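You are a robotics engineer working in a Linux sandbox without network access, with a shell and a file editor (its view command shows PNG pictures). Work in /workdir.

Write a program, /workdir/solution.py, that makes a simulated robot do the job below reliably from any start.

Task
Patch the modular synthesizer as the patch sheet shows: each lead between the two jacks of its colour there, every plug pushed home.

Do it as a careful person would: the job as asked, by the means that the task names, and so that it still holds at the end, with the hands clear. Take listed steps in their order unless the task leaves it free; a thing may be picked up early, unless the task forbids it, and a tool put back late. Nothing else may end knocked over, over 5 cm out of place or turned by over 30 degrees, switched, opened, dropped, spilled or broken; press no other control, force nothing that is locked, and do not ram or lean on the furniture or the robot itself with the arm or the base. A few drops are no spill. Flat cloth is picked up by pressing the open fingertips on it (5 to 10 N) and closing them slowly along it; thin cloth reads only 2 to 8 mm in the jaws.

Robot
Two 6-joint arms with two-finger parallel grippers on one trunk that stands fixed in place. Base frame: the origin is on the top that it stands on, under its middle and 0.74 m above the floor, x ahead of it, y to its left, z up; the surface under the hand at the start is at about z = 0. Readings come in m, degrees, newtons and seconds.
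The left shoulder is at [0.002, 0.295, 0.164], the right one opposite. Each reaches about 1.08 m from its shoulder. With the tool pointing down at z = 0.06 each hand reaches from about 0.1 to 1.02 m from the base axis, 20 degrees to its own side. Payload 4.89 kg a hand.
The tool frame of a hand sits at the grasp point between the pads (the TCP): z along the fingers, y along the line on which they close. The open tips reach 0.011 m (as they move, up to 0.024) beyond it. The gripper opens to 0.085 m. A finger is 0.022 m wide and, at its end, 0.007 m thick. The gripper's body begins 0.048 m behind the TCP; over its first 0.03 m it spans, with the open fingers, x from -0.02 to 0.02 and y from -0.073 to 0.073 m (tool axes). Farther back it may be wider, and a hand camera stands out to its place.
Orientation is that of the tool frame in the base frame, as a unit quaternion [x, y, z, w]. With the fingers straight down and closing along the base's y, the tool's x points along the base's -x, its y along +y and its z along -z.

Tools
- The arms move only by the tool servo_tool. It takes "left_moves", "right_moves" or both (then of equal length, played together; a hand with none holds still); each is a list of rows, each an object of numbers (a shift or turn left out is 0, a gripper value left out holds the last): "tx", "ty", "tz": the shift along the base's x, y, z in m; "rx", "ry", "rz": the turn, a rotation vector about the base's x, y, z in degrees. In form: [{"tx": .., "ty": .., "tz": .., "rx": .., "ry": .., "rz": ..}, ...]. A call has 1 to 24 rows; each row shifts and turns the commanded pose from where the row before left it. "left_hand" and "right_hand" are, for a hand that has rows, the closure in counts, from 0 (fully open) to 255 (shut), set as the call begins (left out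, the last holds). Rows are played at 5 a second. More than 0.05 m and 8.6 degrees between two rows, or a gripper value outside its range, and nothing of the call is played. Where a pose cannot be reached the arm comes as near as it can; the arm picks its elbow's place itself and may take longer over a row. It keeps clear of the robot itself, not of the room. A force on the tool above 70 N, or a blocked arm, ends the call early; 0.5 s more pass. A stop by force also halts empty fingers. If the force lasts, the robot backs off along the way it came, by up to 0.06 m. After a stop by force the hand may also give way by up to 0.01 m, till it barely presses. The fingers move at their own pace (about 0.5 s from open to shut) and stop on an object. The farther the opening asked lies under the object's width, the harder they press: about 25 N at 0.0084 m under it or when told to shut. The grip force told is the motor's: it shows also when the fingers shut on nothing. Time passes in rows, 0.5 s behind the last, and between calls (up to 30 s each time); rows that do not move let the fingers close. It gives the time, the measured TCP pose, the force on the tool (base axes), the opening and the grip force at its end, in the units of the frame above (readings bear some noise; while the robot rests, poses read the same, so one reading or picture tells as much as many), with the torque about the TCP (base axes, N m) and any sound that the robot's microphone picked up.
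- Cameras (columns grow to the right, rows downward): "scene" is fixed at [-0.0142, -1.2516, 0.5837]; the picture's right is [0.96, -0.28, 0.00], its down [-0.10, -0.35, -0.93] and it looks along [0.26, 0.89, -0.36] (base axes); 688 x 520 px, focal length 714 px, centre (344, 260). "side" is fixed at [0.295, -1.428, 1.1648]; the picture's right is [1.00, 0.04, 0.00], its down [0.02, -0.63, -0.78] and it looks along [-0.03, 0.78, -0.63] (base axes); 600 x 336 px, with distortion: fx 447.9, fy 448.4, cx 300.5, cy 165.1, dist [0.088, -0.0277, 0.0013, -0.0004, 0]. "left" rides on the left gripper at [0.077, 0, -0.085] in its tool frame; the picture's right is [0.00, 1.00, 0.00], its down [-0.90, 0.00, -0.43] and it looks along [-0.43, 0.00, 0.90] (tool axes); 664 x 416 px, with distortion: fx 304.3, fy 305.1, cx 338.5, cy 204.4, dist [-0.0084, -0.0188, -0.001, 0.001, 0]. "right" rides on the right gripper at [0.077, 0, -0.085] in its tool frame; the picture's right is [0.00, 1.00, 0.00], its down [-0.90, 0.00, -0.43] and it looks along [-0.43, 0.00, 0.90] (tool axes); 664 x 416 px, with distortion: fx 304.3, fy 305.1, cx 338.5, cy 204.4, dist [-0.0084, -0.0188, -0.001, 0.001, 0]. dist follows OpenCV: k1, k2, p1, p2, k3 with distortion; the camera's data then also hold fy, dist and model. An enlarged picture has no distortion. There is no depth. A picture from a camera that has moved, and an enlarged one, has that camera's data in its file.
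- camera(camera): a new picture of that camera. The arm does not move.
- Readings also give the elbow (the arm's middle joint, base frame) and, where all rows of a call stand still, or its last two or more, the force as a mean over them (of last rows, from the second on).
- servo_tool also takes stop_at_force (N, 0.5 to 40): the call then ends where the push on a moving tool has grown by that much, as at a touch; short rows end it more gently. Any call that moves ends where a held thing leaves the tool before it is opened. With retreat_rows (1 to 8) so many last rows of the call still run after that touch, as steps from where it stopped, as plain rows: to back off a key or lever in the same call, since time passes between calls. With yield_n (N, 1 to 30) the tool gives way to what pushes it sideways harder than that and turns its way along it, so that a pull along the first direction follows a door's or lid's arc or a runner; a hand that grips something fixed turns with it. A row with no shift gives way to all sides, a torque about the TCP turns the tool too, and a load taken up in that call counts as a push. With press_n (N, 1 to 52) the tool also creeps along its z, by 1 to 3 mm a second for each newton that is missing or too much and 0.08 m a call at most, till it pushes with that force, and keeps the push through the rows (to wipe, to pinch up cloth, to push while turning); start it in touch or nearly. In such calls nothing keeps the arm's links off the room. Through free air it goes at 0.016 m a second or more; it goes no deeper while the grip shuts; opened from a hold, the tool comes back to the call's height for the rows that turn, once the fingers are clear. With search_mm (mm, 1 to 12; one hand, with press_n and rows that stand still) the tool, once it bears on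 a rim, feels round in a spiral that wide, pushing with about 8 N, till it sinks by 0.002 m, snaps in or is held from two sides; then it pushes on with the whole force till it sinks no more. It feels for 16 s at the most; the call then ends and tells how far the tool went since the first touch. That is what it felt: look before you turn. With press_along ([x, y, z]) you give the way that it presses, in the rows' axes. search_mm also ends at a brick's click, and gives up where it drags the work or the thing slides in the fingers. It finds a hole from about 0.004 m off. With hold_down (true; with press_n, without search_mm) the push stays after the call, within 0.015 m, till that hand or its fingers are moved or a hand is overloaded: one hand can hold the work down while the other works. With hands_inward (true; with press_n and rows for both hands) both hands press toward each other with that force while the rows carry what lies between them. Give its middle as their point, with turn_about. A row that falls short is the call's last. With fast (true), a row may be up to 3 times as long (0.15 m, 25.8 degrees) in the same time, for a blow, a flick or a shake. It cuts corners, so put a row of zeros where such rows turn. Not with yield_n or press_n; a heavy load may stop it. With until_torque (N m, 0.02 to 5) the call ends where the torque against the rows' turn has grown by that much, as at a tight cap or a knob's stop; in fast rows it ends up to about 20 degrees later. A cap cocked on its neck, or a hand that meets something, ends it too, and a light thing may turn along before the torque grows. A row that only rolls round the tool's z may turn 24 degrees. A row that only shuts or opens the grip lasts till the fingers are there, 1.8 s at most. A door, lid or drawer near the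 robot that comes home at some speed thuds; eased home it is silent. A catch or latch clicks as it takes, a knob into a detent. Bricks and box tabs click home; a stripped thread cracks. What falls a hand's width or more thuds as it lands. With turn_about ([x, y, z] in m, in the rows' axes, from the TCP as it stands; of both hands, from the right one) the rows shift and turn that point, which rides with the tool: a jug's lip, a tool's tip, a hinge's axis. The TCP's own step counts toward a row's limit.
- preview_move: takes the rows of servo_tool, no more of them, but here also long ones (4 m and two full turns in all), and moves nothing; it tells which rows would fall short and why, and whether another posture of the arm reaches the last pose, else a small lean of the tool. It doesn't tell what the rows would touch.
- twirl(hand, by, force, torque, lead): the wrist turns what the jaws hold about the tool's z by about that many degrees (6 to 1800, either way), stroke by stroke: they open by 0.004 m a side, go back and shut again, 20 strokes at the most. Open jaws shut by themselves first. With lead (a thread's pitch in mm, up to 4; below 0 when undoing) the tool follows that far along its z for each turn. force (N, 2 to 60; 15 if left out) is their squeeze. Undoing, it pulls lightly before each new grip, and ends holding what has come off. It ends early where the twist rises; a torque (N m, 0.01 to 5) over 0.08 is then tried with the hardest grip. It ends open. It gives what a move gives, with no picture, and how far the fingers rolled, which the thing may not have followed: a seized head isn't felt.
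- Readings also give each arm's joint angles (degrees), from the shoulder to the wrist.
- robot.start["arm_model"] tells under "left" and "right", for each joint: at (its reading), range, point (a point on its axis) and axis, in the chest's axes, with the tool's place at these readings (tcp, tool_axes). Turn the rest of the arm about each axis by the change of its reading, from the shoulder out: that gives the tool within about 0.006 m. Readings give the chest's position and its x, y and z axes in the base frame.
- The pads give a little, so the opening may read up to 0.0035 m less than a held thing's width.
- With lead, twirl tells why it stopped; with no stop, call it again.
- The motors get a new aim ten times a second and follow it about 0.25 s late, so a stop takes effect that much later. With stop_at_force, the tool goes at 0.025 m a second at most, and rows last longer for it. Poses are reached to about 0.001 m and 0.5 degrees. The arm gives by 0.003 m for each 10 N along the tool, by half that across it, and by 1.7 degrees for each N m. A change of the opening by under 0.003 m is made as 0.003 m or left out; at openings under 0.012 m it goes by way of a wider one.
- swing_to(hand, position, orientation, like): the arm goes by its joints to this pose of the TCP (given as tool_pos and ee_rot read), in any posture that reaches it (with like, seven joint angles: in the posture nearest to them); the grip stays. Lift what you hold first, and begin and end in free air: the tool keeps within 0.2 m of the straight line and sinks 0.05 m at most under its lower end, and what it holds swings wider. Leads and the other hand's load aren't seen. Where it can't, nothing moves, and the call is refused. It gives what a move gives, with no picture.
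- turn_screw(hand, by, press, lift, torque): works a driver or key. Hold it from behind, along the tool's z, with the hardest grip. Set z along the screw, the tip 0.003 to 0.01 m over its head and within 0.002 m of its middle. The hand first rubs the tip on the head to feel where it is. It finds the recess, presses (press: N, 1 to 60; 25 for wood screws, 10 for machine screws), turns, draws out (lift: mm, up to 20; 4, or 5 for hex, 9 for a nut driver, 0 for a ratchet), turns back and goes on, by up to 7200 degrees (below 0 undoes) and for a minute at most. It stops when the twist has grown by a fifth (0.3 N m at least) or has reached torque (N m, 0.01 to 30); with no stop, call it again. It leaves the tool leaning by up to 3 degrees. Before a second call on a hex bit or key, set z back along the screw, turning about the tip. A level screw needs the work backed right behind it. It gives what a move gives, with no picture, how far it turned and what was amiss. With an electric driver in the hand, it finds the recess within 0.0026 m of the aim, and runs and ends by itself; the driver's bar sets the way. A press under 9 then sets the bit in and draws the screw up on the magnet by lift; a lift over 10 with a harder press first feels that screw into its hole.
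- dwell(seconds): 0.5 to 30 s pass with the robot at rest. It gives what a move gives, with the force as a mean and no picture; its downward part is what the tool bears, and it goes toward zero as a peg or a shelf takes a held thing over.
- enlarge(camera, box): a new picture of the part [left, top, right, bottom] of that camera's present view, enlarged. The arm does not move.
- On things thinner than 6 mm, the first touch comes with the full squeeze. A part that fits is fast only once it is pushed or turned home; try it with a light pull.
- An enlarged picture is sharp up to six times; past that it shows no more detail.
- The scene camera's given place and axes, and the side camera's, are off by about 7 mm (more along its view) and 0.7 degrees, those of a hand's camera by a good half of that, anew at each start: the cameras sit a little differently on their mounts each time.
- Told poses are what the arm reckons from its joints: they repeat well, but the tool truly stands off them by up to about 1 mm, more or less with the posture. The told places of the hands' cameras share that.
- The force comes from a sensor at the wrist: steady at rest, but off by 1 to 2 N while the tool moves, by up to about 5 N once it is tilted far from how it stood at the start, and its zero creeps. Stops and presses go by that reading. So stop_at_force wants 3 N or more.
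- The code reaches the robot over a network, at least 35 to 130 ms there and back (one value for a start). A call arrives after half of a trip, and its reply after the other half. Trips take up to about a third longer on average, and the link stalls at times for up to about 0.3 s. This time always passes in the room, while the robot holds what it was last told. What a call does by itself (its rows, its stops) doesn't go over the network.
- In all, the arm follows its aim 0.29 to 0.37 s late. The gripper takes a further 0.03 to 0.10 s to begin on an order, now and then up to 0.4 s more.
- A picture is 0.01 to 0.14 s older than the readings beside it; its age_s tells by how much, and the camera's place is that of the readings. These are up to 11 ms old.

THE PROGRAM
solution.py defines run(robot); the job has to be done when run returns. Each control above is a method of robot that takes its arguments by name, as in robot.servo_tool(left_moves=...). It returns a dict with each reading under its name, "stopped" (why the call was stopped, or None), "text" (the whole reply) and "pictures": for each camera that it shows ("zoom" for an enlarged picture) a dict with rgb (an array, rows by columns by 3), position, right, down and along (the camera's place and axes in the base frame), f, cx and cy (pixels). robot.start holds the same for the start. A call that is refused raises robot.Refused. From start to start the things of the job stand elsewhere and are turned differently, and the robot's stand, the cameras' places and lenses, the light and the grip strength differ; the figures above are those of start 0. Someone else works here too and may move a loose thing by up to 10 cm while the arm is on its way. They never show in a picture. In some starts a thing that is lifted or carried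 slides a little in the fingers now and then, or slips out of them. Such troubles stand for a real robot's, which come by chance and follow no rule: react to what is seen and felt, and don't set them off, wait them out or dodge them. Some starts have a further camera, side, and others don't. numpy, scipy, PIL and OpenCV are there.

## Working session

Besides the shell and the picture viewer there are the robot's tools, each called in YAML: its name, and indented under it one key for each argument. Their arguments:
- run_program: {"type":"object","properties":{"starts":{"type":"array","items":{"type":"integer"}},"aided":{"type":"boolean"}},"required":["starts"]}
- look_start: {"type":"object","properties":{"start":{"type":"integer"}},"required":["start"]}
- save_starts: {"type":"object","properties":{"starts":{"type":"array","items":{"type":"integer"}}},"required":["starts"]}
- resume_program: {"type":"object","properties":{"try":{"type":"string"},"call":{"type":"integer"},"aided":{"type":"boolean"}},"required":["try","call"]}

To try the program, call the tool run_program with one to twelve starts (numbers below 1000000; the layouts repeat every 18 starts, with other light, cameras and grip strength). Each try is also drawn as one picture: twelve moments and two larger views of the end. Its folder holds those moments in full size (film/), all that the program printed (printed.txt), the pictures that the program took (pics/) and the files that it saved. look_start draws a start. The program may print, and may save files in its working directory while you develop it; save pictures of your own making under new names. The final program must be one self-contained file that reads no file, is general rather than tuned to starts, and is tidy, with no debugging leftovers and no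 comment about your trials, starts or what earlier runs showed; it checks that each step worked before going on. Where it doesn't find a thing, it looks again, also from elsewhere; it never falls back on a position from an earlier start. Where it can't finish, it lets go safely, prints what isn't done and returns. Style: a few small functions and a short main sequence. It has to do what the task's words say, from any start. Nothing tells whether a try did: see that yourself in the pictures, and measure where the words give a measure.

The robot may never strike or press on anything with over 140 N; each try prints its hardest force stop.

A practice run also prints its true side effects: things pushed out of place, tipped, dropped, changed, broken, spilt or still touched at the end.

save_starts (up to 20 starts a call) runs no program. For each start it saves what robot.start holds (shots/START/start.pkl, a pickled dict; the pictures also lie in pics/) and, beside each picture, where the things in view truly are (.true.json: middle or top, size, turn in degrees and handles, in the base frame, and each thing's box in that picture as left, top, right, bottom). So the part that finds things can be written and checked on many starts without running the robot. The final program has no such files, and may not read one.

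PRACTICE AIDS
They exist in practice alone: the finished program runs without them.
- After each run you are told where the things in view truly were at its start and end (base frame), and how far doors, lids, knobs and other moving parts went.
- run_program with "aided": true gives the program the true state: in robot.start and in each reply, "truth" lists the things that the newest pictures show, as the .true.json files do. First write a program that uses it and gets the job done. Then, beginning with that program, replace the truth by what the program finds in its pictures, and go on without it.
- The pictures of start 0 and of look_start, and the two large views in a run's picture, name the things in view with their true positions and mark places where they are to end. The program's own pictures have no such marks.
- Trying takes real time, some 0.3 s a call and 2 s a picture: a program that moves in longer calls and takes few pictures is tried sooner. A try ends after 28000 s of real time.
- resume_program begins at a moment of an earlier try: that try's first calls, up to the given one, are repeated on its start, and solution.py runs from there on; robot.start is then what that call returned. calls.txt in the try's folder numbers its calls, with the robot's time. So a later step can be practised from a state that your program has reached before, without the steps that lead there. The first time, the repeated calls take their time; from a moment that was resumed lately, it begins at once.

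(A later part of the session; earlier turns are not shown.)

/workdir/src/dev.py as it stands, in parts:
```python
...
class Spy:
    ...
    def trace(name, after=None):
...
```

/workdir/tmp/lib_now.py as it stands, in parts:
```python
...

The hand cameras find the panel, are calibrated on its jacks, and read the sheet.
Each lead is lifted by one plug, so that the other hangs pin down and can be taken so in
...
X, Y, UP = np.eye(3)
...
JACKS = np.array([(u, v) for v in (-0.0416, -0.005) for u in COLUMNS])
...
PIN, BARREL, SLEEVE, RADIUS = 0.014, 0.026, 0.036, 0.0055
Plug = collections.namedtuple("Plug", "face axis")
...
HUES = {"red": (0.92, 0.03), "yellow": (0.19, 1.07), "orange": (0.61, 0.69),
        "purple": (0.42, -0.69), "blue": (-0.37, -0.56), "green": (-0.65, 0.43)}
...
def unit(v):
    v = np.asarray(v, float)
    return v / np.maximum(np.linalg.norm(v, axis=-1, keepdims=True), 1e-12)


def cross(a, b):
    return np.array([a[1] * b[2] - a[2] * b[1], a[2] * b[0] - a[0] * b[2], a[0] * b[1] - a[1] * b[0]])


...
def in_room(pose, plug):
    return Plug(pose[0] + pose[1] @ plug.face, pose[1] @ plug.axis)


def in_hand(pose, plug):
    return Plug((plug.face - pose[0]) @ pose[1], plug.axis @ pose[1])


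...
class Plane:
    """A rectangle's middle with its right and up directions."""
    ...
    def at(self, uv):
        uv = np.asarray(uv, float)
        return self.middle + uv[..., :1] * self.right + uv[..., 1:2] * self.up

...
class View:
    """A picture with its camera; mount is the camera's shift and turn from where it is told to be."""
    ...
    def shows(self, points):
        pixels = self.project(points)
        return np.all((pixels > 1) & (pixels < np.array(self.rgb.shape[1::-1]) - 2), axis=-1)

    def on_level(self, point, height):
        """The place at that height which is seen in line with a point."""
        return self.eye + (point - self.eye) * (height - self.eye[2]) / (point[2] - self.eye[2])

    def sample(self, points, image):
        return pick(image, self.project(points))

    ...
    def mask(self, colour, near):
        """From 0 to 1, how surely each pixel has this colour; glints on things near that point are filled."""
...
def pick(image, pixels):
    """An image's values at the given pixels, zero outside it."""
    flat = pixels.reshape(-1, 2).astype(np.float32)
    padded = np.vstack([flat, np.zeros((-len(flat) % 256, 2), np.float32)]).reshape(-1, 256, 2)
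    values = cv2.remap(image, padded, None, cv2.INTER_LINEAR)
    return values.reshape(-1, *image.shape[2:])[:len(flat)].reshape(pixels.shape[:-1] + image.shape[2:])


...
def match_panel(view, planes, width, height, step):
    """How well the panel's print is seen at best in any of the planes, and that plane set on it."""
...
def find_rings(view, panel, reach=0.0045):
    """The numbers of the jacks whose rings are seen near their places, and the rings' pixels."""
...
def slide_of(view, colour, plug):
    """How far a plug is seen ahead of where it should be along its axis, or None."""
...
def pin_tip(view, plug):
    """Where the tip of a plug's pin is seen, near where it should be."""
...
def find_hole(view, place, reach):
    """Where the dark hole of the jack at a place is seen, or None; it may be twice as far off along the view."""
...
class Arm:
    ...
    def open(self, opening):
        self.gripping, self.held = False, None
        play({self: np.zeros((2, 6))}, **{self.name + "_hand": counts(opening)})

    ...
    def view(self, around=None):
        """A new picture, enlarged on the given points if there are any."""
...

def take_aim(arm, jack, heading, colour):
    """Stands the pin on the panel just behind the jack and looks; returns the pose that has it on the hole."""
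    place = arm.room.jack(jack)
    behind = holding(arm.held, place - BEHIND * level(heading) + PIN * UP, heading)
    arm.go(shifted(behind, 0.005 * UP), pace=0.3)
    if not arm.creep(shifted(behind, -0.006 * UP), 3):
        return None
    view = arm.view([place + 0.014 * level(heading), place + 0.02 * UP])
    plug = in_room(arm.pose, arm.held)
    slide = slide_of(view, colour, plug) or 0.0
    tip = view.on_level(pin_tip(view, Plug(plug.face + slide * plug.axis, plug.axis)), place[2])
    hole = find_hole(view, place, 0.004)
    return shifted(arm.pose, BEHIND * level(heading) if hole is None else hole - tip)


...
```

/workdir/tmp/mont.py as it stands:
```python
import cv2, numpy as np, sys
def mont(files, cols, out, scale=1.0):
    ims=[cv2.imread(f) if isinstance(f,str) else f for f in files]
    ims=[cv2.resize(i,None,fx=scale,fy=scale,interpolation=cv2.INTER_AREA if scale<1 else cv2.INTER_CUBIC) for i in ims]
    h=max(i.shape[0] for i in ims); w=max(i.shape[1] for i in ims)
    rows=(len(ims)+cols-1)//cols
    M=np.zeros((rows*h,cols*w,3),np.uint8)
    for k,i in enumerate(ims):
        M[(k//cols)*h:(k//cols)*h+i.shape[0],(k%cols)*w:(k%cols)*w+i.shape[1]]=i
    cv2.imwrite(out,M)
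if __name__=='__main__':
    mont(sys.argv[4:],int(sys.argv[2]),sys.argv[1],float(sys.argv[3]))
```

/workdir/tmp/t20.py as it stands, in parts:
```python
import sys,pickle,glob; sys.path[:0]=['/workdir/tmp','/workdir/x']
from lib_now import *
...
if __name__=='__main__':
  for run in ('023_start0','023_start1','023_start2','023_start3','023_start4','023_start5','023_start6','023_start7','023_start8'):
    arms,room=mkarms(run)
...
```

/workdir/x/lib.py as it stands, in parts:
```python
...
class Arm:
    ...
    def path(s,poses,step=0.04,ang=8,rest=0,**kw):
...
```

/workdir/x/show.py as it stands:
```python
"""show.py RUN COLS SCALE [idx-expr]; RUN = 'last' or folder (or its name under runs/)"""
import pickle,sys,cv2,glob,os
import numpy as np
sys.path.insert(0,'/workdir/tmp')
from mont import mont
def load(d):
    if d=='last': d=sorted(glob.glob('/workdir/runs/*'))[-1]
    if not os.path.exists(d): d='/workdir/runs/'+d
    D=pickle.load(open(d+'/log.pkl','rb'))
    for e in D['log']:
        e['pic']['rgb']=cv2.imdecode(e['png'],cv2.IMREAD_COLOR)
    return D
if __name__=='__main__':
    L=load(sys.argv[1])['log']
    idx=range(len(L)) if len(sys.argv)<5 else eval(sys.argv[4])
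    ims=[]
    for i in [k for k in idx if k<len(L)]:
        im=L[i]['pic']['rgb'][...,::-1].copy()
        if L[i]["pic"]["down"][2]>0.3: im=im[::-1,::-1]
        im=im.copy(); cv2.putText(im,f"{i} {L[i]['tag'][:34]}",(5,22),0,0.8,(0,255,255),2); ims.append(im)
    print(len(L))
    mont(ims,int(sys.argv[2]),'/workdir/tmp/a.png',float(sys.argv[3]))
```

View /workdir/tmp/a.png

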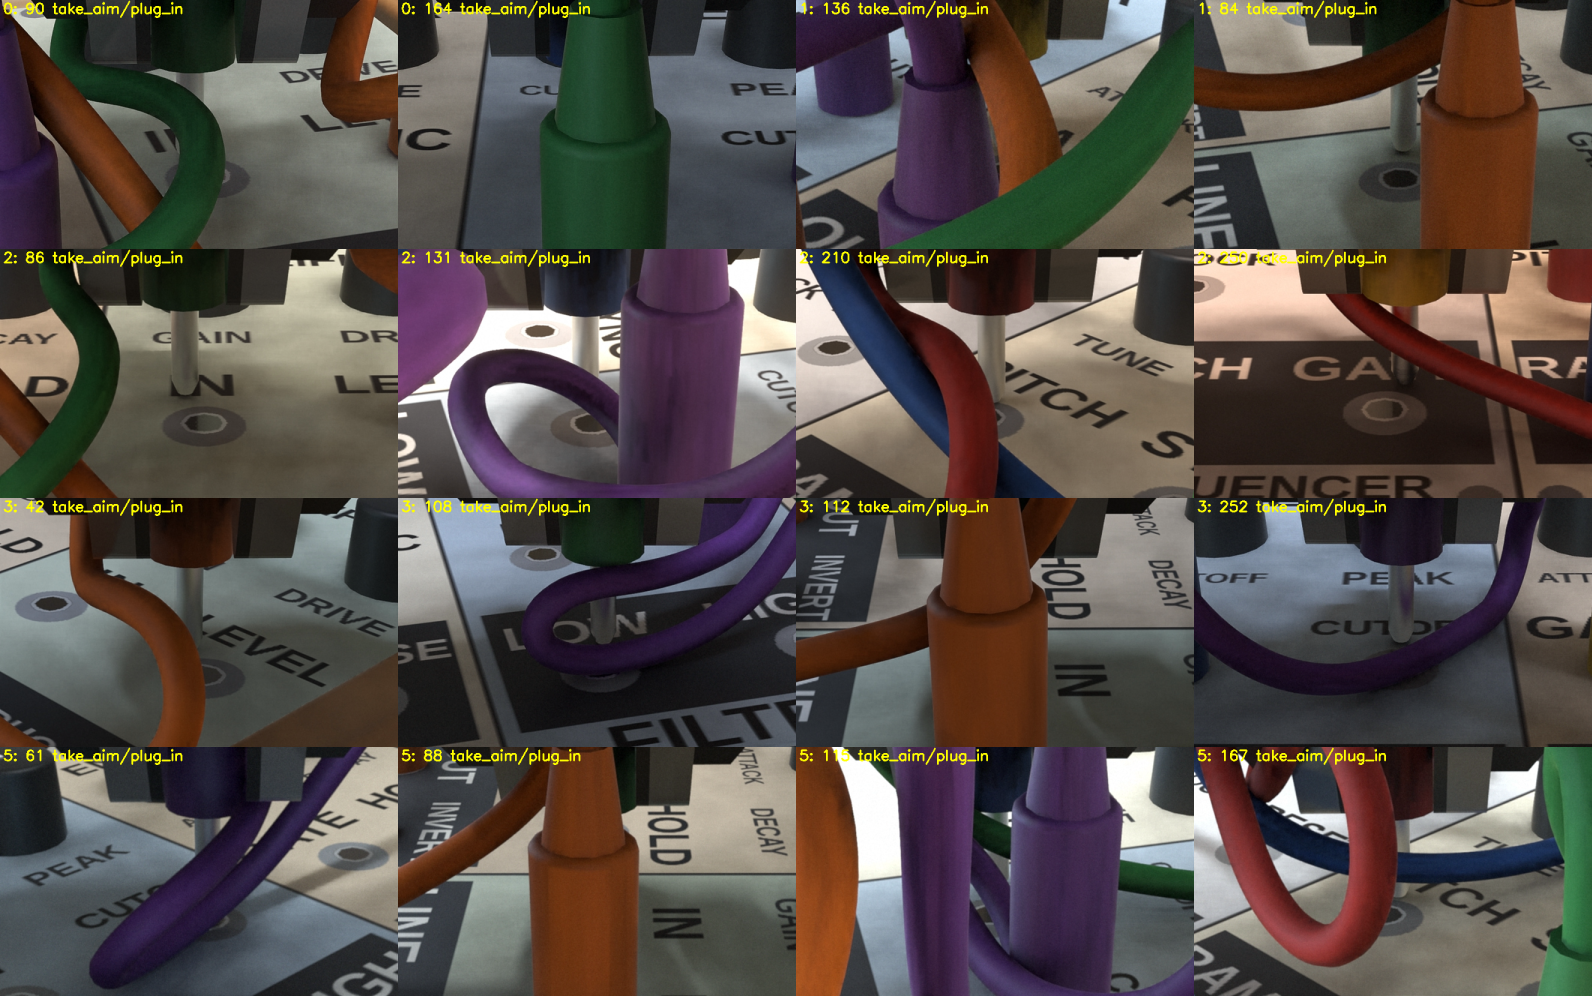

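```bash
cd /workdir && cat > tmp/t22.py <<'E'
import sys,pickle,glob; sys.path[:0]=['/workdir/tmp','/workdir/x']
from lib_now import *
from show import load
from mont import mont
np.set_printoptions(precision=1,suppress=True,linewidth=200)
STEP=0.0002
def detail(grey,valid):
    logs=np.log(grey+8)
    def mean(s): return cv2.GaussianBlur(logs*valid,(0,0),s)/(cv2.GaussianBlur(valid,(0,0),s)+1e-4)
    return np.tanh((mean(1.5)-mean(7))/0.15)*valid
def find_print(view,panel,bare,jack,dbg=None):
    picture,to_pixels=bare
    uv=Plane(np.r_[JACKS[jack],0],X,Y).grid(0.084,0.084,STEP)[...,:2]
    known=pick(picture,cv2.perspectiveTransform(uv,to_pixels))
    flat=(np.abs(uv[...,0])<0.149)&(uv[...,1]>-0.062)&(uv[...,1]<0.026)
    known=detail(known,np.float32(flat))
    grid=panel.at(uv[60:-60,60:-60]); place=panel.at(JACKS[jack])
    toward=unit((view.eye-place)*(1,1,0)); along=(grid-place)@toward; across=(grid-place)@cross(toward,UP)
    valid=view.shows(grid)&(np.linalg.norm(view.sample(grid,view.hue),axis=2)<0.42)&(along>-0.028)&((along>-0.004)|(np.abs(across)>0.003))&flat[60:-60,60:-60]
    valid=cv2.erode(cv2.morphologyEx(np.float32(valid),cv2.MORPH_CLOSE,np.ones((5,5))),np.ones((9,9)))
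    seen=detail(view.sample(grid,view.grey),valid)
    fit=cv2.matchTemplate(known,seen,cv2.TM_CCORR)/np.sqrt(cv2.matchTemplate(known**2,valid,cv2.TM_CCORR)*(seen**2).sum()+1e-6)
    _,score,_,(c,r)=cv2.minMaxLoc(fit)
    if dbg is not None: dbg+= [np.uint8(127+120*known[60:-60,60:-60])[::-1],np.uint8(127+120*seen)[::-1]]
    f2=fit.copy(); cv2.circle(f2,(c,r),12,0,-1)
    return score,f2.max(),panel.at(JACKS[jack]+(60-np.array([c,r]))*STEP)
out=[];ims=[]
for run in sorted(glob.glob('/workdir/runs/'+sys.argv[1])):
    D=load(run); L=D['log']; panel=Plane(*D['panel'])
    cal=[e for e in L if e['tag'].startswith('calibrate')][0]
    v=View(cal['pic'],cal['mount'],cal['white']); n,px=find_rings(v,match_panel(v,[panel],0.33,0.15,0.001)[1])
    bare=(v.grey,cv2.findHomography(JACKS[n],px)[0])
    for i,e in enumerate(L):
        if not e['tag'].startswith('take_aim'): continue
        v=View(e['pic'],e['mount'],e['white']); plug=in_room(e['tool'],Plug(*e['held']))
        jack=np.linalg.norm(panel.at(JACKS)[:,:2]-plug.face[:2],axis=1).argmin(); place=panel.at(JACKS[jack])
        toward=unit((v.eye-place)*(1,1,0)); A=np.array([toward,cross(UP,toward)])
        dbg=[]; s,s2,p=find_print(v,panel,bare,jack,dbg); h=find_hole(v,place,0.004)
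        hv=View(L[i-1]['pic'],e['mount'],e['white']); hp=in_room(L[i-1]['tool'],Plug(*e['held']))
        t0=in_room(e['tool'],in_hand(L[i-1]['tool'],Plug(pin_tip(hv,hp),UP))).face
        colour=max(HUES,key=lambda c:hv.sample(hp.face-0.008*hp.axis,hv.mask(c,hp.face)))
        sl=slide_of(v,colour,plug) or 0
        t1=pin_tip(v,Plug(plug.face+sl*plug.axis,plug.axis))
        d=A@(v.on_level(t1,place[2])-v.on_level(t0,place[2]))*1000
        out.append((run.split('t')[-1],i,jack,s,s2,A@(p-place)*1000,None if h is None else A@(p-h)*1000,d,sl*1000))
        if h is None or s<0.5: ims+=[cv2.putText(cv2.cvtColor(np.hstack(dbg),cv2.COLOR_GRAY2BGR),f"{run.split('t')[-1]}:{i} {s:.2f}",(5,22),0,0.8,(0,255,255),2)]
E=np.array([o[6] for o in out if o[6] is not None]); print(len(out),len(E),'print-hole mean',E.mean(0),'std',E.std(0).round(2),'max',np.abs(E).max(0))
T=np.array([o[7] for o in out if o[6] is not None]); print('tip touch-hover',np.percentile(T,[5,25,50,75,95],axis=0).T)
for o in out:
    if o[6] is None or o[3]<0.55 or np.abs(o[6]).max()>0.7: print(o[0],o[1],o[2],'%.2f %.2f'%o[3:5],o[5],o[6],'tip',o[7],round(o[8],1))
mont(ims[:24],4,'/workdir/tmp/a.png',0.7)
E
time python tmp/t22.py '023_*'
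```

```text
196 153 print-hole mean [0.8 0.1] std [0.5 0.2] max [7.  0.7]
tip touch-hover [[-3.3 -1.  -0.3  0.2  0.8]
 [-0.4 -0.2  0.   0.2  0.3]]
0 38 19 0.58 0.30 [5.1 1.8] [ 0.9 -0. ] tip [-2.1  0.1] -0.2
0 63 7 0.70 0.39 [4.4 0.9] [1.  0.2] tip [-4.6 -0. ] -0.3
0 90 18 0.59 0.32 [0.8 1.3] None tip [-0.9 -0.2] -0.2
0 103 18 0.65 0.39 [4.7 2.3] [0.9 0.6] tip [-3.2 -0. ] -4.0
0 105 18 0.56 0.43 [0.6 1.4] None tip [0.9 3.2] 0.2
0 116 4 0.83 0.32 [1.6 0.7] [0.8 0.1] tip [-0.1  0.1] 0.2
0 118 18 0.78 0.46 [4.1 2.3] [0.9 0.5] tip [ 1.8 -0.8] 3.5
0 120 18 0.65 0.45 [1.7 1.8] None tip [2.9 0.2] 0
0 133 18 0.67 0.39 [4.9 2.3] [0.8 0.7] tip [-8.  -0.2] -6.0
0 135 18 0.51 0.26 [1.8 1.6] [1.2 0.2] tip [-4.2  0.5] 0.5
0 160 2 0.81 0.35 [2.4 0.1] [0.8 0. ] tip [-0.4 -0.4] 0.1
0 162 14 0.43 0.23 [3.  1.1] [1.1 0. ] tip [ 0.2 -0.2] 0
0 164 14 0.68 0.39 [2.4 0.1] None tip [-1.8 -2.1] 0
0 189 1 0.84 0.32 [ 2.8 -0.3] [ 0.9 -0.2] tip [-2.4  0.1] -0.0
0 191 16 0.70 0.34 [2.3 0.9] [ 1.1 -0.2] tip [0.5 0.2] 0.1
0 217 0 0.78 0.39 [ 3.4 -0.6] [0.9 0. ] tip [-2.   0.2] 0.1
0 219 12 0.63 0.24 [ 1.7 -0.2] [ 1.1 -0.1] tip [-0.4  0.2] -0.4
1 61 15 0.76 0.26 [ 0.8 -0. ] [0.8 0.1] tip [-0.6  0.2] -0.0
1 84 18 0.85 0.41 [1.9 0.5] [0.8 0.4] tip [-9.6  0.3] -6.1
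1 86 18 0.66 0.23 [2.2 1.6] [1.  0.2] tip [ 0.1 -0.1] 0.1
1 113 14 0.65 0.34 [ 0.5 -0.3] [ 0.9 -0.2] tip [-0.5 -0.1] 0.1
1 134 1 0.80 0.32 [ 2.5 -1.4] [ 0.9 -0.2] tip [-0.4 -0.3] -0.1
1 136 16 0.81 0.38 [1.6 0.4] None tip [ 0.2 -0.6] 0
1 157 0 0.74 0.40 [ 3.  -1.9] [ 0.9 -0.3] tip [1.7 0.2] 0.3
1 159 12 0.79 0.28 [ 0.  -1.1] [ 0.9 -0. ] tip [0.6 0.2] 0.2
10 58 7 0.83 0.40 [2.5 0.5] None tip [-3.4  0. ] -0.2
10 62 15 0.64 0.22 [2.4 0.4] None tip [-2.4  0. ] 0.3
10 145 18 0.78 0.45 [4.  0.6] [0.7 0.5] tip [-3.  -0.4] 0.1
10 147 18 0.71 0.35 [1.3 1.8] [ 1.  -0.1] tip [-0.6  0.3] -0.2
10 168 2 0.81 0.33 [ 2.7 -0.7] [0.9 0.1] tip [-2.   0.5] 0
10 170 14 0.79 0.52 [2.  0.2] None tip [ 1.3 -4.8] 0
10 172 14 0.79 0.48 [1.8 0.3] None tip [-1.9 -2.2] 0
10 193 1 0.88 0.33 [ 2.4 -1.8] [ 1.1 -0.3] tip [-1.8  0. ] -0.1
10 195 16 0.76 0.29 [3.  0.2] None tip [-0.3  2.4] 0.2
10 216 0 0.75 0.46 [ 2.  -2.6] [ 0.9 -0.4] tip [ 0.1 -0. ] 0.1
10 218 12 0.75 0.30 [ 1.7 -1.1] None tip [3.9 0. ] 3.7
12 59 7 0.74 0.37 [ 2.8 -1.7] [ 0.7 -0.1] tip [-0.2 -0.1] 0.1
12 61 15 0.70 0.23 [2.1 0.1] [0.8 0.2] tip [-0.6  0.5] -0.2
12 88 18 0.75 0.44 [ 3.5 -0. ] [0.7 0.6] tip [0.3 0.3] 0
12 90 18 0.75 0.42 [0.7 2.1] None tip [-2.6  0.4] 0.1
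12 111 2 0.79 0.35 [ 3.2 -1. ] [0.8 0.1] tip [-1.9  0.1] -0.1
12 113 14 0.69 0.44 [ 1.9 -0.7] [0.8 0.3] tip [-3.5 -0.3] 0.2
12 115 14 0.76 0.36 [ 1.6 -0.2] None tip [ 1.1 -0. ] 0
12 172 0 0.74 0.34 [ 3.8 -1.9] [ 0.9 -0.2] tip [-2.  -0.2] 0.1
12 174 12 0.78 0.32 [ 1.  -1.5] [ 1.  -0.1] tip [ 0.9 -0.1] -0.0
12 215 1 0.78 0.36 [ 1.4 -2. ] [ 1.  -0.2] tip [-0.8 -0.5] -0.3
12 217 16 0.70 0.24 [ 3.2 -0.7] [ 0.9 -0.4] tip [0.3 0.9] 0.1
14 41 19 0.62 0.24 [ 3.2 -0.2] [ 1. -0.] tip [-0.4  0.1] -0.1
14 64 15 0.53 0.25 [ 2.  -0.3] None tip [-1.4  0.3] 0.2
14 85 4 0.69 0.27 [ 2.5 -0.4] [0.8 0. ] tip [0.9 0.3] 0.5
14 108 2 0.80 0.42 [ 3.2 -0.4] [0.8 0. ] tip [0.4 0.3] 0.3
14 110 14 0.62 0.36 [ 0.7 -0.4] [ 0.9 -0.3] tip [0.1 0.2] 0
14 135 1 0.80 0.31 [ 3.9 -0.6] [0.9 0.1] tip [ 0.6 -0.1] 0.2
14 137 16 0.76 0.30 [ 2.3 -0. ] None tip [-2.8 -0.6] -0.1
14 158 0 0.76 0.33 [4.6 0.1] [0.9 0. ] tip [ 0.8 -0.2] 0.4
14 160 12 0.71 0.24 [ 0.8 -0.9] [ 1.  -0.1] tip [-0.2 -0. ] -0.1
2 38 19 0.56 0.28 [4.7 1.5] [1.1 0.1] tip [-0.9 -0.1] -0.4
2 59 7 0.70 0.36 [4.4 0.7] [ 0.8 -0.1] tip [-2.7  0.3] -0.2
2 61 15 0.62 0.29 [ 1.6 -0.1] [ 0.8 -0. ] tip [ 0.7 -0.2] 0.4
2 84 18 0.80 0.44 [5.2 0.5] [0.8 0.6] tip [-4.  -0.1] -3.3
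2 86 18 0.51 0.22 [3.  1.8] None tip [0.2 0.1] 0.1
2 104 18 0.80 0.45 [5.  0.7] [0.8 0.6] tip [2.3 0.4] 1.3
2 129 2 0.78 0.33 [ 1.4 -1.4] [0.9 0.2] tip [0.2 0.3] 0.1
2 131 14 0.54 0.19 [ 3.3 -0.1] None tip [-1.3  2.6] 0
2 143 2 0.84 0.36 [ 0.8 -1.4] [0.9 0.1] tip [-0.1 -0.4] -0.0
2 145 14 0.55 0.21 [ 3.2 -0.2] None tip [-4.9 -0.1] 0
2 208 0 0.80 0.41 [4.6 0.6] [ 0.8 -0.1] tip [ 1.5 -0.1] 0.5
2 210 12 0.68 0.29 [ 2.7 -1. ] None tip [-1.4 -0.2] 0.3
2 250 1 0.74 0.35 [ 1.2 -2.2] None tip [-1.2 -0.4] 0.1
3 42 19 0.60 0.30 [4.5 1.2] None tip [-1.1 -0.2] 0.6
3 79 7 0.68 0.36 [3.5 0.5] [ 0.7 -0. ] tip [-1.5 -0.1] 0.1
3 81 15 0.78 0.24 [1.7 0.3] [0.8 0.3] tip [0.8 0.1] 0.2
3 106 4 0.84 0.37 [ 2. -0.] [ 7.  -0.5] tip [-0.2  0.1] 0.1
3 108 4 0.84 0.38 [ 1.1 -0.1] None tip [-0.4  0.4] -0.2
3 110 18 0.67 0.32 [1.8 1.6] [1.1 0.4] tip [-0.4 -0.1] -0.0
3 112 18 0.67 0.36 [4.6 0.3] None tip [-4.7  2.8] 0
3 157 2 0.89 0.40 [ 0.6 -1.4] [ 0.8 -0. ] tip [-2.3  0.1] -0.2
3 159 14 0.63 0.25 [ 2.7 -0. ] [1.1 0.1] tip [-0.1  0.2] 0.2
3 186 16 0.66 0.27 [3.3 0.2] [ 1.  -0.3] tip [-1.8 -0.1] -0.2
3 207 0 0.82 0.42 [3.8 0.5] [ 0.9 -0.2] tip [-0.6 -0.1] -0.3
3 209 12 0.67 0.23 [ 1.4 -0.8] [ 1.1 -0.1] tip [-0.9 -0.4] -0.5
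3 252 15 0.73 0.25 [ 1.2 -0.2] None tip [-2.5 -0.2] -0.1
3 280 18 0.77 0.45 [4.5 0.9] [0.9 0.6] tip [ 0.1 -0.1] -1.0
3 282 18 0.71 0.34 [1.6 1.6] [1.  0.2] tip [-0.5 -0.4] -0.2
4 38 19 0.57 0.31 [3.6 2.1] [ 1.  -0.2] tip [1.1 0.3] 0.8
4 61 15 0.76 0.28 [0.6 0.5] [0.8 0.1] tip [-0.8 -0.4] -0.5
4 84 18 0.80 0.42 [2.7 2.3] [0.7 0.4] tip [-0.5  0.3] -0.5
4 86 18 0.63 0.24 [1.8 1.4] [ 0.9 -0. ] tip [0.6 0.2] 0.4
4 99 18 0.80 0.42 [3.  2.2] [0.8 0.6] tip [0.1 0. ] -0.1
4 124 2 0.80 0.33 [ 1.6 -0.7] [0.9 0.1] tip [0.  0.2] 0.2
4 126 14 0.68 0.56 [1.4 2. ] None tip [-2.1  0.9] 0
4 147 1 0.82 0.34 [ 2.4 -0.5] [ 1.  -0.3] tip [-0.3  0.2] 0.1
4 149 16 0.75 0.26 [2.3 1.1] None tip [ 1.1 -0. ] 0.4
4 170 0 0.78 0.42 [ 3.2 -0.1] [1. 0.] tip [-0.8  0.4] -0.4
4 172 12 0.77 0.26 [ 0.6 -0.3] None tip [-2.   0.1] -0.1
4 320 1 0.81 0.33 [ 1.2 -1.6] [ 0.8 -0.2] tip [ 0.  -0.1] 0.1
4 322 16 0.76 0.24 [1.8 1. ] [ 0.8 -0.2] tip [-0.3 -0. ] -0.3
4 324 16 0.71 0.26 [1.9 0.7] [ 1.1 -0.2] tip [-1.1  0.1] -0.7
5 38 19 0.62 0.38 [ 4.8 -0.4] [1.  0.1] tip [-0.6  0.2] -0.2
5 59 7 0.84 0.40 [2.1 1.5] [ 0.8 -0.2] tip [ 0.7 -0. ] 0.3
5 61 15 0.62 0.30 [2.1 0.1] None tip [-3.2 -0.3] -0.1
5 88 18 0.62 0.34 [ 4.8 -0.1] None tip [-1.5  1.6] 0
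5 113 2 0.81 0.36 [ 3.2 -0.2] [0.8 0.1] tip [-2.5 -0.1] -0.2
5 115 14 0.70 0.51 [2.9 0.9] None tip [-4.   0.3] -0.3
5 117 14 0.61 0.38 [2.  0.3] None tip [-2.5  0.7] 0
5 142 1 0.79 0.32 [ 4.1 -0.8] [ 1.  -0.2] tip [-0.  -0.1] 0.1
5 165 0 0.77 0.43 [ 3.7 -1.9] [ 0.9 -0.3] tip [-0. -0.] 0.1
5 167 12 0.69 0.37 [ 1.4 -0.6] None tip [-2.6  1.2] -0.7
5 169 12 0.62 0.20 [ 2. -1.] None tip [-1.3 -0.1] 0.5
6 38 19 0.74 0.26 [2.6 1.1] [ 0.9 -0.2] tip [-0.1  0.2] 0.1
6 61 15 0.66 0.24 [ 1.3 -0.1] [0.8 0.1] tip [-1.9  0. ] 0.1
6 86 18 0.78 0.31 [1.8 1.4] [0.9 0.1] tip [-0.9 -0.5] -0.4
6 101 18 0.65 0.21 [2.6 1.6] [1.2 0.3] tip [1.7 0. ] 0.5
6 123 18 0.78 0.32 [2.4 1.8] None tip [-3.6 -0. ] -0.1
6 125 18 0.79 0.40 [2.4 0.8] None tip [-1.9 -2.3] 0
6 150 2 0.80 0.35 [ 2.1 -1.3] [0.9 0. ] tip [-0.6 -0.3] 0.2
6 152 14 0.82 0.34 [ 2.  -0.4] None tip [0.8 2.1] 0
6 173 1 0.77 0.33 [ 2.1 -1.9] [ 1.  -0.2] tip [-0.   0.1] 0.1
6 175 16 0.56 0.26 [ 2. -0.] None tip [ 0.6 -0.7] -0.0
6 256 0 0.79 0.42 [ 3.4 -0.3] [ 0.9 -0.1] tip [-0.7  0.2] -0.1
6 258 12 0.73 0.28 [ 0.3 -1.1] None tip [-2.1 -0.2] -0.0
7 38 19 0.67 0.47 [4.9 1.7] [0.8 0.2] tip [-0.4 -0.3] -0.1
7 59 7 0.75 0.33 [3.  1.2] [ 0.8 -0.4] tip [-2.9 -0.2] -0.4
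7 61 15 0.67 0.29 [1.6 1. ] [0.9 0.2] tip [0.4 0.2] 0.3
7 84 18 0.76 0.44 [4.4 2. ] [0.7 0.6] tip [-0.2  0.1] 0.2
7 86 18 0.59 0.23 [2.6 2.2] [1.1 0.4] tip [ 0.2 -0.3] 0.1
7 107 2 0.82 0.34 [2.4 0.1] [0.8 0. ] tip [-3.8 -3.2] -0.4
7 109 2 0.83 0.35 [ 2.  -0.7] [0.8 0.1] tip [-2.2 -0.2] -0.3
7 111 14 0.65 0.38 [2.8 1. ] [1.1 0.2] tip [-0.6 -0.3] -0.2
7 113 14 0.64 0.36 [2.8 0.4] None tip [-1.4 -2.6] 0
7 134 1 0.80 0.31 [ 3.2 -0.5] [ 0.9 -0.1] tip [-0.4 -0.3] -0.1
7 136 16 0.74 0.25 [3.1 1.1] None tip [-0.6  0.1] -0.6
7 138 16 0.64 0.30 [2.8 1.1] [ 1.1 -0.1] tip [ 0.3 -0.2] 0.2
7 170 12 0.61 0.31 [1.4 0.5] [0.7 0.4] tip [-1.7 -0. ] -0.3
8 38 19 0.64 0.36 [3.5 1.8] [ 0.9 -0. ] tip [-0.1  0.3] -0.1
8 61 15 0.72 0.25 [1.4 0.6] [0.8 0.1] tip [-0.   0.3] 0.2
8 86 18 0.57 0.30 [2.1 1.2] None tip [-2.5  0.4] 0.5
8 106 18 0.62 0.40 [2.  1.6] None tip [ 3.7 -0.6] 0.2
8 131 2 0.81 0.37 [ 2.1 -0.4] [ 0.7 -0.1] tip [ 0.3 -0. ] 0.3
8 154 1 0.83 0.31 [ 2.8 -0.5] [ 0.9 -0. ] tip [0.5 0.1] 0.3
8 156 16 0.78 0.31 [2.  0.5] [ 1.  -0.2] tip [-0.4 -0. ] -0.2
8 177 0 0.81 0.41 [ 2.7 -1. ] [ 0.9 -0.3] tip [-0.1  0.1] -0.0
8 179 12 0.69 0.28 [ 0.9 -0.3] None tip [-2.2  0.1] -0.1
real	1m8.278s
user	1m7.499s
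sys	0m1.087s
```

```bash
cd /workdir && cat > tmp/t23.py <<'E'
import sys,pickle,glob; sys.path[:0]=['/workdir/tmp','/workdir/x']
from lib_now import *
from show import load
from mont import mont
ims=[]
def crop(v,plug,tip):
    aside=unit(cross(plug.axis,v.eye-plug.face))
    g=Plane(plug.face+0.007*plug.axis,aside,plug.axis).grid(0.014,0.024,0.0001)
    im=v.sample(g,v.rgb)[...,::-1].copy(); im=np.uint8(np.clip(im*(110/im.mean()),0,255))
    d=tip-(plug.face+0.007*plug.axis); c=(int(70+d@aside*1e4),int(120+d@plug.axis*1e4))
    cv2.line(im,(c[0]-40,c[1]+5),(c[0]-22,c[1]+5),(0,255,255),1); cv2.line(im,(c[0]+22,c[1]+5),(c[0]+40,c[1]+5),(0,255,255),1); cv2.circle(im,c,2,(0,0,255),-1)
    return im
for spec in sys.argv[1:]:
    r,idx=spec.split(':'); D=load('023_start'+r); L=D['log']
    for i in map(int,idx.split(',')):
        pair=[]
        for k in (i-1,i):
            e=L[k]; v=View(e['pic'],e['mount'],e['white']); p=in_room(e['tool'],Plug(*L[i]['held']))
            pair.append(crop(v,p,pin_tip(v,p)))
        ims.append(cv2.putText(np.hstack(pair),f'{r}:{i}',(3,18),0,0.6,(0,255,255),2))
mont(ims,6,'/workdir/tmp/a.png',1.0)
E
python tmp/t23.py 0:38,63,135,189,217 1:157 10:58,168,193 12:111,172 2:59,208 3:157,186 5:113 6:61,101 7:59,109,170 8:177,154,131
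```

```text
(no output)
```

View /workdir/tmp/a.png

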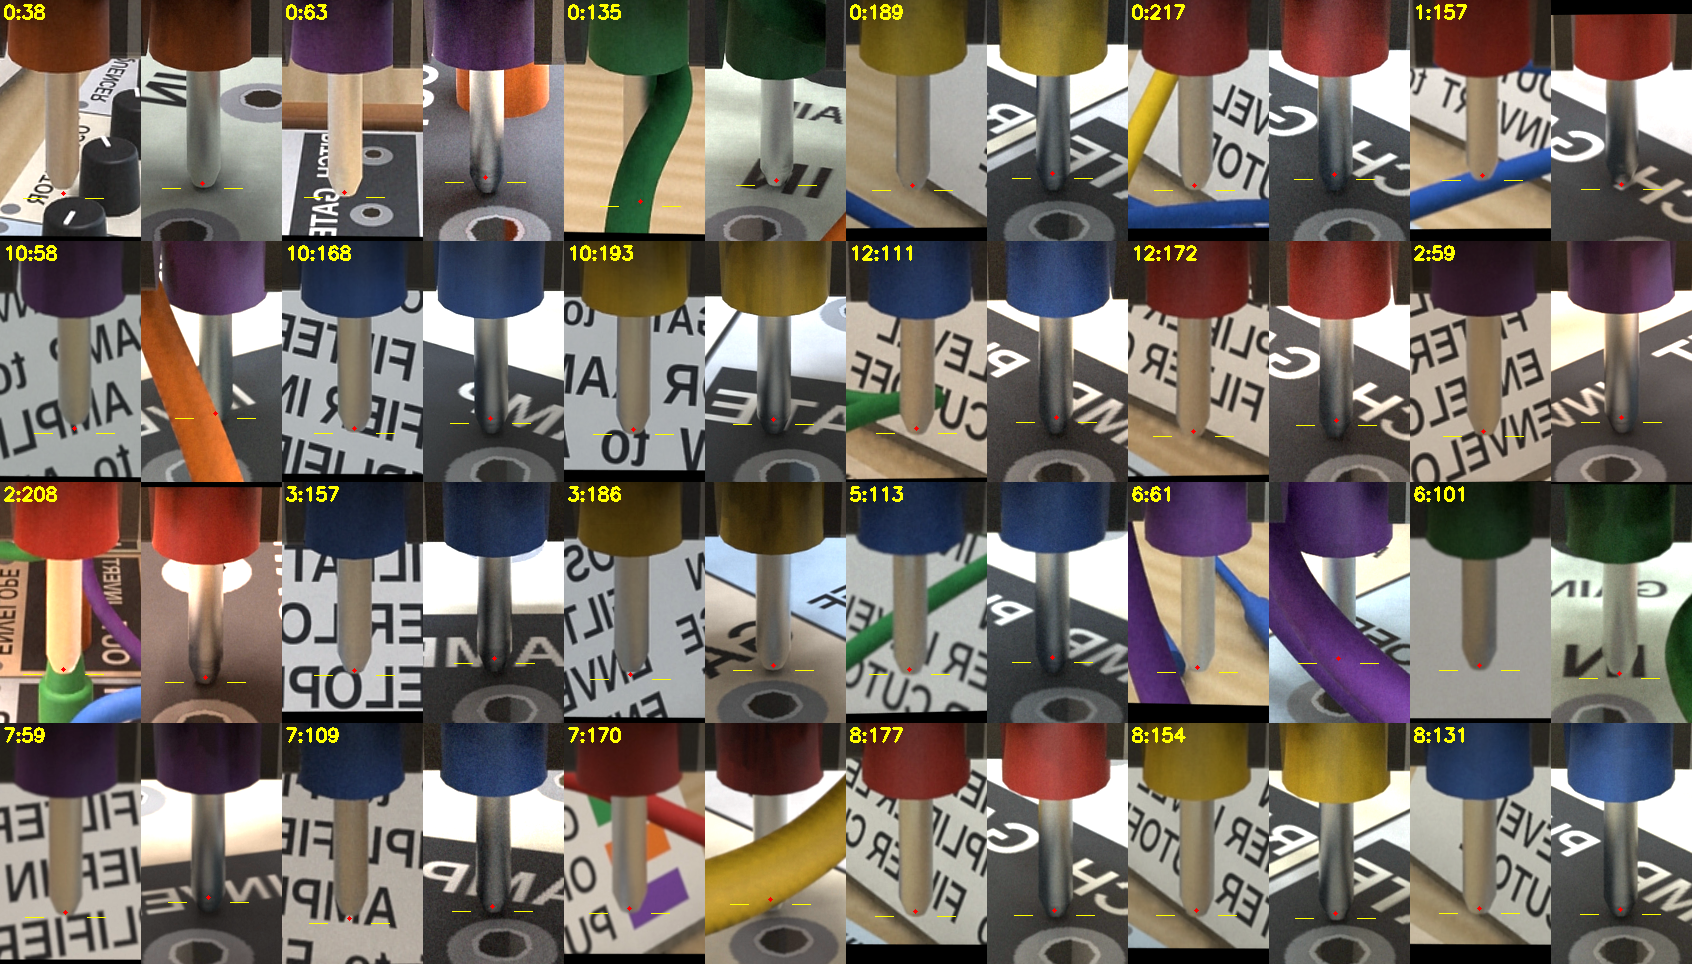

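```bash
cd /workdir && cat > tmp/t24.py <<'E'
import sys,pickle,glob,re,collections; sys.path[:0]=['/workdir/tmp','/workdir/x']
from lib_now import *
from show import load
np.set_printoptions(precision=2,suppress=True,linewidth=200)
allr=[]
for run in sorted(glob.glob('/workdir/runs/'+sys.argv[1])):
    D=load(run); L=D['log']; R={'left':[],'right':[]}
    for i,e in enumerate(L):
        if not e['tag'].startswith('take_aim'): continue
        h=L[i-1]; hv=View(h['pic'],e['mount'],e['white']); hp=in_room(h['tool'],Plug(*e['held']))
        t=pin_tip(hv,hp)-hp.face-PIN*hp.axis
        R[e['cam']].append((t@hp.axis*1000,t@h['tool'][1][:,1]*1000))
    for k,r in R.items():
        r=np.array(r); allr.append(r-[0,np.median(r[:,1])]); print(run[-7:],k[0],'axis',np.sort(r[:,0]).round(1),'lat',np.sort(r[:,1]).round(1))
A=np.vstack(allr); print(np.percentile(A,[2,10,25,50,75,90,98],axis=0).T)
C=collections.Counter()
for run in sorted(glob.glob('/workdir/runs/'+sys.argv[1])):
    n=0;hole=True
    for l in open(run+'/trace.txt'):
        w=l.split('] ',1)[1].split()
        if w[0]=='find_hole': hole=w[1]!='MISS'
        if w[0]=='sink': n+=1
        if w[0]=='feel_in': C[(hole,n,w[3])]+=1; n=0
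print(sorted(C.items()))
E
python tmp/t24.py '023_*'
```

```text
_start0 l axis [-0.5 -0.4 -0.4 -0.3 -0.2 -0.2 -0.1  0.1  0.1] lat [-0.8 -0.6 -0.6 -0.4 -0.4 -0.3 -0.3 -0.2 -0. ]
_start0 r axis [-1.7 -1.6 -1.2 -0.7 -0.5 -0.2 -0.1 -0.   0.   0.2  0.4  0.8  1.2  1.2] lat [-1.3 -1.3 -0.7 -0.7 -0.7 -0.7 -0.6 -0.1  0.2  0.3  0.6  0.6  0.7  2.5]
_start1 l axis [-1.4 -1.  -0.5 -0.3 -0.2 -0.1] lat [-0.   0.2  0.2  0.5  0.6  0.6]
_start1 r axis [-0.6 -0.5 -0.3 -0.2 -0.2  0.   0.3] lat [0.2 0.4 0.4 0.6 0.6 0.7 0.9]
start10 l axis [-0.4 -0.3 -0.2 -0.2 -0.2 -0.2] lat [-0.4 -0.2 -0.1 -0.1 -0.1  0.2]
start10 r axis [-1.2 -0.8 -0.3 -0.3 -0.2 -0.1 -0.1  0.   0.4] lat [-2.5  0.2  0.2  0.3  0.4  0.4  0.5  0.5  1. ]
start12 l axis [-0.3 -0.3 -0.2  0.1  0.1  1.2] lat [-1.3 -0.5 -0.4  0.1  0.2  0.2]
start12 r axis [-1.6 -0.2 -0.2 -0.1 -0.1  0.1  0.2  0.4] lat [-0.3 -0.2  0.5  0.9  1.   1.3  1.3  1.4]
start14 l axis [-0.7 -0.6 -0.5 -0.4 -0.4 -0.3] lat [0.5 0.6 0.6 0.6 0.9 1.1]
start14 r axis [-0.3 -0.2 -0.2 -0.1 -0.   0. ] lat [0.2 0.3 0.7 0.8 1.1 1.1]
_start2 l axis [-0.6 -0.5 -0.5 -0.4 -0.4 -0.3 -0.3 -0.2] lat [-0.6 -0.2 -0.1 -0.1 -0.   0.   0.2  0.5]
_start2 r axis [-0.5 -0.4 -0.3 -0.1  0.1  0.3  0.4  0.9] lat [-0.   0.1  0.2  0.3  0.6  1.   1.1  1.2]
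_start3 l axis [-0.7 -0.6 -0.4 -0.3 -0.3 -0.3 -0.2 -0.2  0.5  1.1] lat [-0.8 -0.2 -0.1 -0.1 -0.   0.   0.   0.   0.1  0.2]
_start3 r axis [-0.9 -0.8 -0.5 -0.1 -0.1  0.   0.1  0.3  0.6  1.2] lat [-0.8 -0.6 -0.6 -0.3 -0.3 -0.3 -0.2  0.2  0.2  0.3]
_start4 l axis [-0.5 -0.4 -0.4 -0.2 -0.1 -0.1  0.1  0.1] lat [-0.8 -0.8 -0.8 -0.5 -0.4 -0.2 -0.2 -0.1]
_start4 r axis [-0.7 -0.6 -0.5 -0.5 -0.3 -0.2 -0.2  0.3  0.7  0.9] lat [-1.4 -1.  -0.9 -0.6 -0.6 -0.4 -0.3 -0.3  0.   0. ]
_start5 l axis [-0.4 -0.3 -0.3 -0.2 -0.1  1. ] lat [-0.9 -0.8 -0.6 -0.6 -0.6 -0.6]
_start5 r axis [-0.6 -0.3 -0.3 -0.2 -0.2  0.   1.   1.2] lat [-0.9 -0.9 -0.8 -0.7 -0.7 -0.4 -0.1 -0.1]
_start6 l axis [-0.5 -0.5 -0.4 -0.4 -0.4 -0.3 -0.3 -0.1] lat [-0.7 -0.4 -0.2 -0.2 -0.1 -0.  -0.   0.8]
_start6 r axis [-1.1 -0.7 -0.7 -0.6 -0.6 -0.5 -0.2 -0.1 -0.1  0.6  0.7] lat [-1.  -0.5 -0.5 -0.4 -0.3 -0.3 -0.3 -0.3 -0.2 -0.1 -0.1]
_start7 l axis [-0.9 -0.4 -0.2 -0.1 -0.   0.6  0.7] lat [-1.  -0.9 -0.8 -0.6 -0.5 -0.4 -0.2]
_start7 r axis [-0.6 -0.6 -0.6 -0.5 -0.5 -0.3 -0.2 -0.1  0.5] lat [-1.2 -1.1 -0.6 -0.5 -0.5 -0.5 -0.5 -0.1 -0.1]
_start8 l axis [-0.6 -0.5 -0.4 -0.3 -0.2 -0.2 -0.2] lat [-0.5 -0.4 -0.2 -0.1 -0.1 -0.1 -0. ]
_start8 r axis [-0.8 -0.8 -0.7 -0.6 -0.3 -0.2  0.   0.   0.1] lat [-1.5 -1.2 -1.1 -1.  -0.9 -0.1 -0.1  0.2  0.9]
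[[-1.18 -0.65 -0.45 -0.25 -0.05  0.42  1.15]
 [-0.97 -0.44 -0.23  0.    0.23  0.54  1.06]]
[((False, 1, 'ok'), 13), ((False, 2, 'ok'), 7), ((False, 3, 'ok'), 2), ((False, 4, 'ok'), 4), ((False, 6, 'ok'), 1), ((False, 7, 'MISS'), 15), ((False, 7, 'ok'), 1), ((True, 1, 'ok'), 99), ((True, 2, 'ok'), 21), ((True, 3, 'ok'), 2), ((True, 4, 'ok'), 1), ((True, 5, 'ok'), 2), ((True, 7, 'MISS'), 26), ((True, 7, 'ok'), 2)]
```

```bash
cd /workdir && for s in 2 5 3; do grep -n -B9 -m1 "push_home (\?15)\? MISS" runs/023_start$s/trace.txt | cut -c1-200; echo; done; grep -h -B1 -A1 "snap push_home" runs/023_start*/trace.txt | grep "creep" | python -c "
import sys,re,numpy as np
R=[]
for l in sys.stdin:
    m=re.search(r'rest mm \[(.*?)\] F \[(.*?)\] w ([\d.]+)',l)
    if m: R.append([*map(float,m[1].split()),*map(float,m[2].split()),float(m[3])*1000])
R=np.array(R); print(len(R)); print(np.percentile(R,[0,5,25,50,75,95,100],axis=0).round(1))"; cat x/e8.py
```

```text
80-[235 t464.8 p61] check_hold left True 0.0107 -0.3 true-held(n,y,a) []
81-[238 t470.2 p62] pin_tip [0.1 0.1 0.4]
82-[238 t470.2 p62] find_hole [-0.5  0.6  0. ]
83-[238 t470.2 p62] take_aim 15 [-0.1  0.  -0.5]
84-[241 t474.6 p62] sink 1.3
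85-[244 t480.0 p62] sink 8.2
86-[244 t480.0 p62] feel_in left 135 ok
87-[249 t489.0 p62]  creep left True rest mm [ 0.2  0.6 19.4] F [-1.2  1.   2.3] w 0.0075
88-[254 t496.9 p62]  creep left True rest mm [ 0.2 -0.  25.8] F [ 0.9 -0.2  0.1] w 0.0055
89:[259 t511.1 p62] push_home 15 MISS

76-[230 t489.1 p60] plug_in
77-[233 t496.4 p61] check_hold left True 0.0108 0.3 true-held(n,y,a) []
78-[236 t502.3 p62] pin_tip [-0.4 -0.5  1.7]
79-[236 t502.3 p62] find_hole MISS
80-[236 t502.3 p62] take_aim 15 [ 0.1 -0.1 -1.1]
81-[239 t508.4 p62] sink 8.3
82-[239 t508.4 p62] feel_in left 135 ok
83-[244 t517.9 p62]  creep left True rest mm [-0.  -0.1 20.8] F [-1.2  2.4 -0.5] w 0.0072
84-[249 t526.3 p62]  creep left True rest mm [-0.  -0.4 25.9] F [-0.9  2.1  0.3] w 0.0056
85:[254 t541.5 p62] push_home 15 MISS

403-[1196 t2383.7 p252] check_hold left True 0.0108 0.5 true-held(n,y,a) []
404-[1199 t2388.9 p253] pin_tip [-0.   0.2  0.2]
405-[1199 t2388.9 p253] find_hole MISS
406-[1199 t2388.9 p253] take_aim 15 [-0.4  0.5 -0.6]
407-[1205 t2399.2 p253] sink 3.5
408-[1211 t2409.2 p253] sink 5.9
409-[1211 t2409.2 p253] feel_in left 180 ok
410-[1216 t2418.1 p253]  creep left True rest mm [-0.4 -0.3 19.6] F [-1.1  1.3  1.2] w 0.0076
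411-[1221 t2426.1 p253]  creep left True rest mm [-0.  -0.3 24.6] F [-2.8 -0.5 -0.8] w 0.006
412:[1226 t2440.0 p253] push_home 15 MISS

181
[[-1.3 -3.9  0.  -4.8 -6.  -4.7  4.8]
 [-0.6 -1.2 14.5 -3.1 -3.2 -1.9  5.9]
 [-0.1 -0.5 16.7 -1.3 -1.6 -0.7  6.7]
 [ 0.3 -0.2 17.4 -0.2 -0.5  0.7  7.2]
 [ 0.7  0.2 18.2  1.   0.2  1.5  7.3]
 [ 1.4  0.7 22.   2.8  1.5  2.9  7.7]
 [ 4.1  2.3 24.2  6.5  3.9  5.6 18. ]]
def run(robot):
    arms,room=restore(robot); L,R=arms; room.note(6,'orange'); room.note(19,'orange')
    h=outward(R,135); place=room.jack(19); aside=level(h+np.pi/2)
    B=np.array([level(h),aside,UP])
    place=place+aside*((in_room(R.pose,BY_BARREL).face-place)@aside)
    home=holding(BY_SHOULDER,place,h)
    def tell(tag): print(tag,'p',np.round(B@(R.pose[0]-home[0])*1000,1),'F',np.round(B@(R.force-F0),1),'w',R.opening,R.sounds); R.sounds=[]
    R.open(0.018); F0=R.force; tell('open')
    over=shifted(home,0.0075*UP)
    R.go(shifted(R.pose,(over[0]-R.pose[0])[2]*UP),over,pace=0.2); tell('over'); R.view([place,place+0.04*UP])
    R.open(0.0); tell('shut'); R.view([place,place+0.04*UP])
    def step(v,tag): play({R:[np.r_[v@B/1000,0,0,0],np.zeros(6),np.zeros(6)]}); tell(tag)
    step(np.array([0,0,-9]),'down')
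    for k in range(10):
        step(np.array([0.6,0,0]),f'along {0.6*k+0.6:.1f}')
        if R.pose[0][2]-home[0][2]<0.004: break
    step(np.array([0,0,-3]),'down'); step(np.array([0,0,-2]),'down')
    R.view([place,place+0.04*UP])
    r=R.robot.servo_tool(right_moves=[{'tz':-0.001}]*5,stop_at_force=2); print(r['stopped'])
    dump(room)
```

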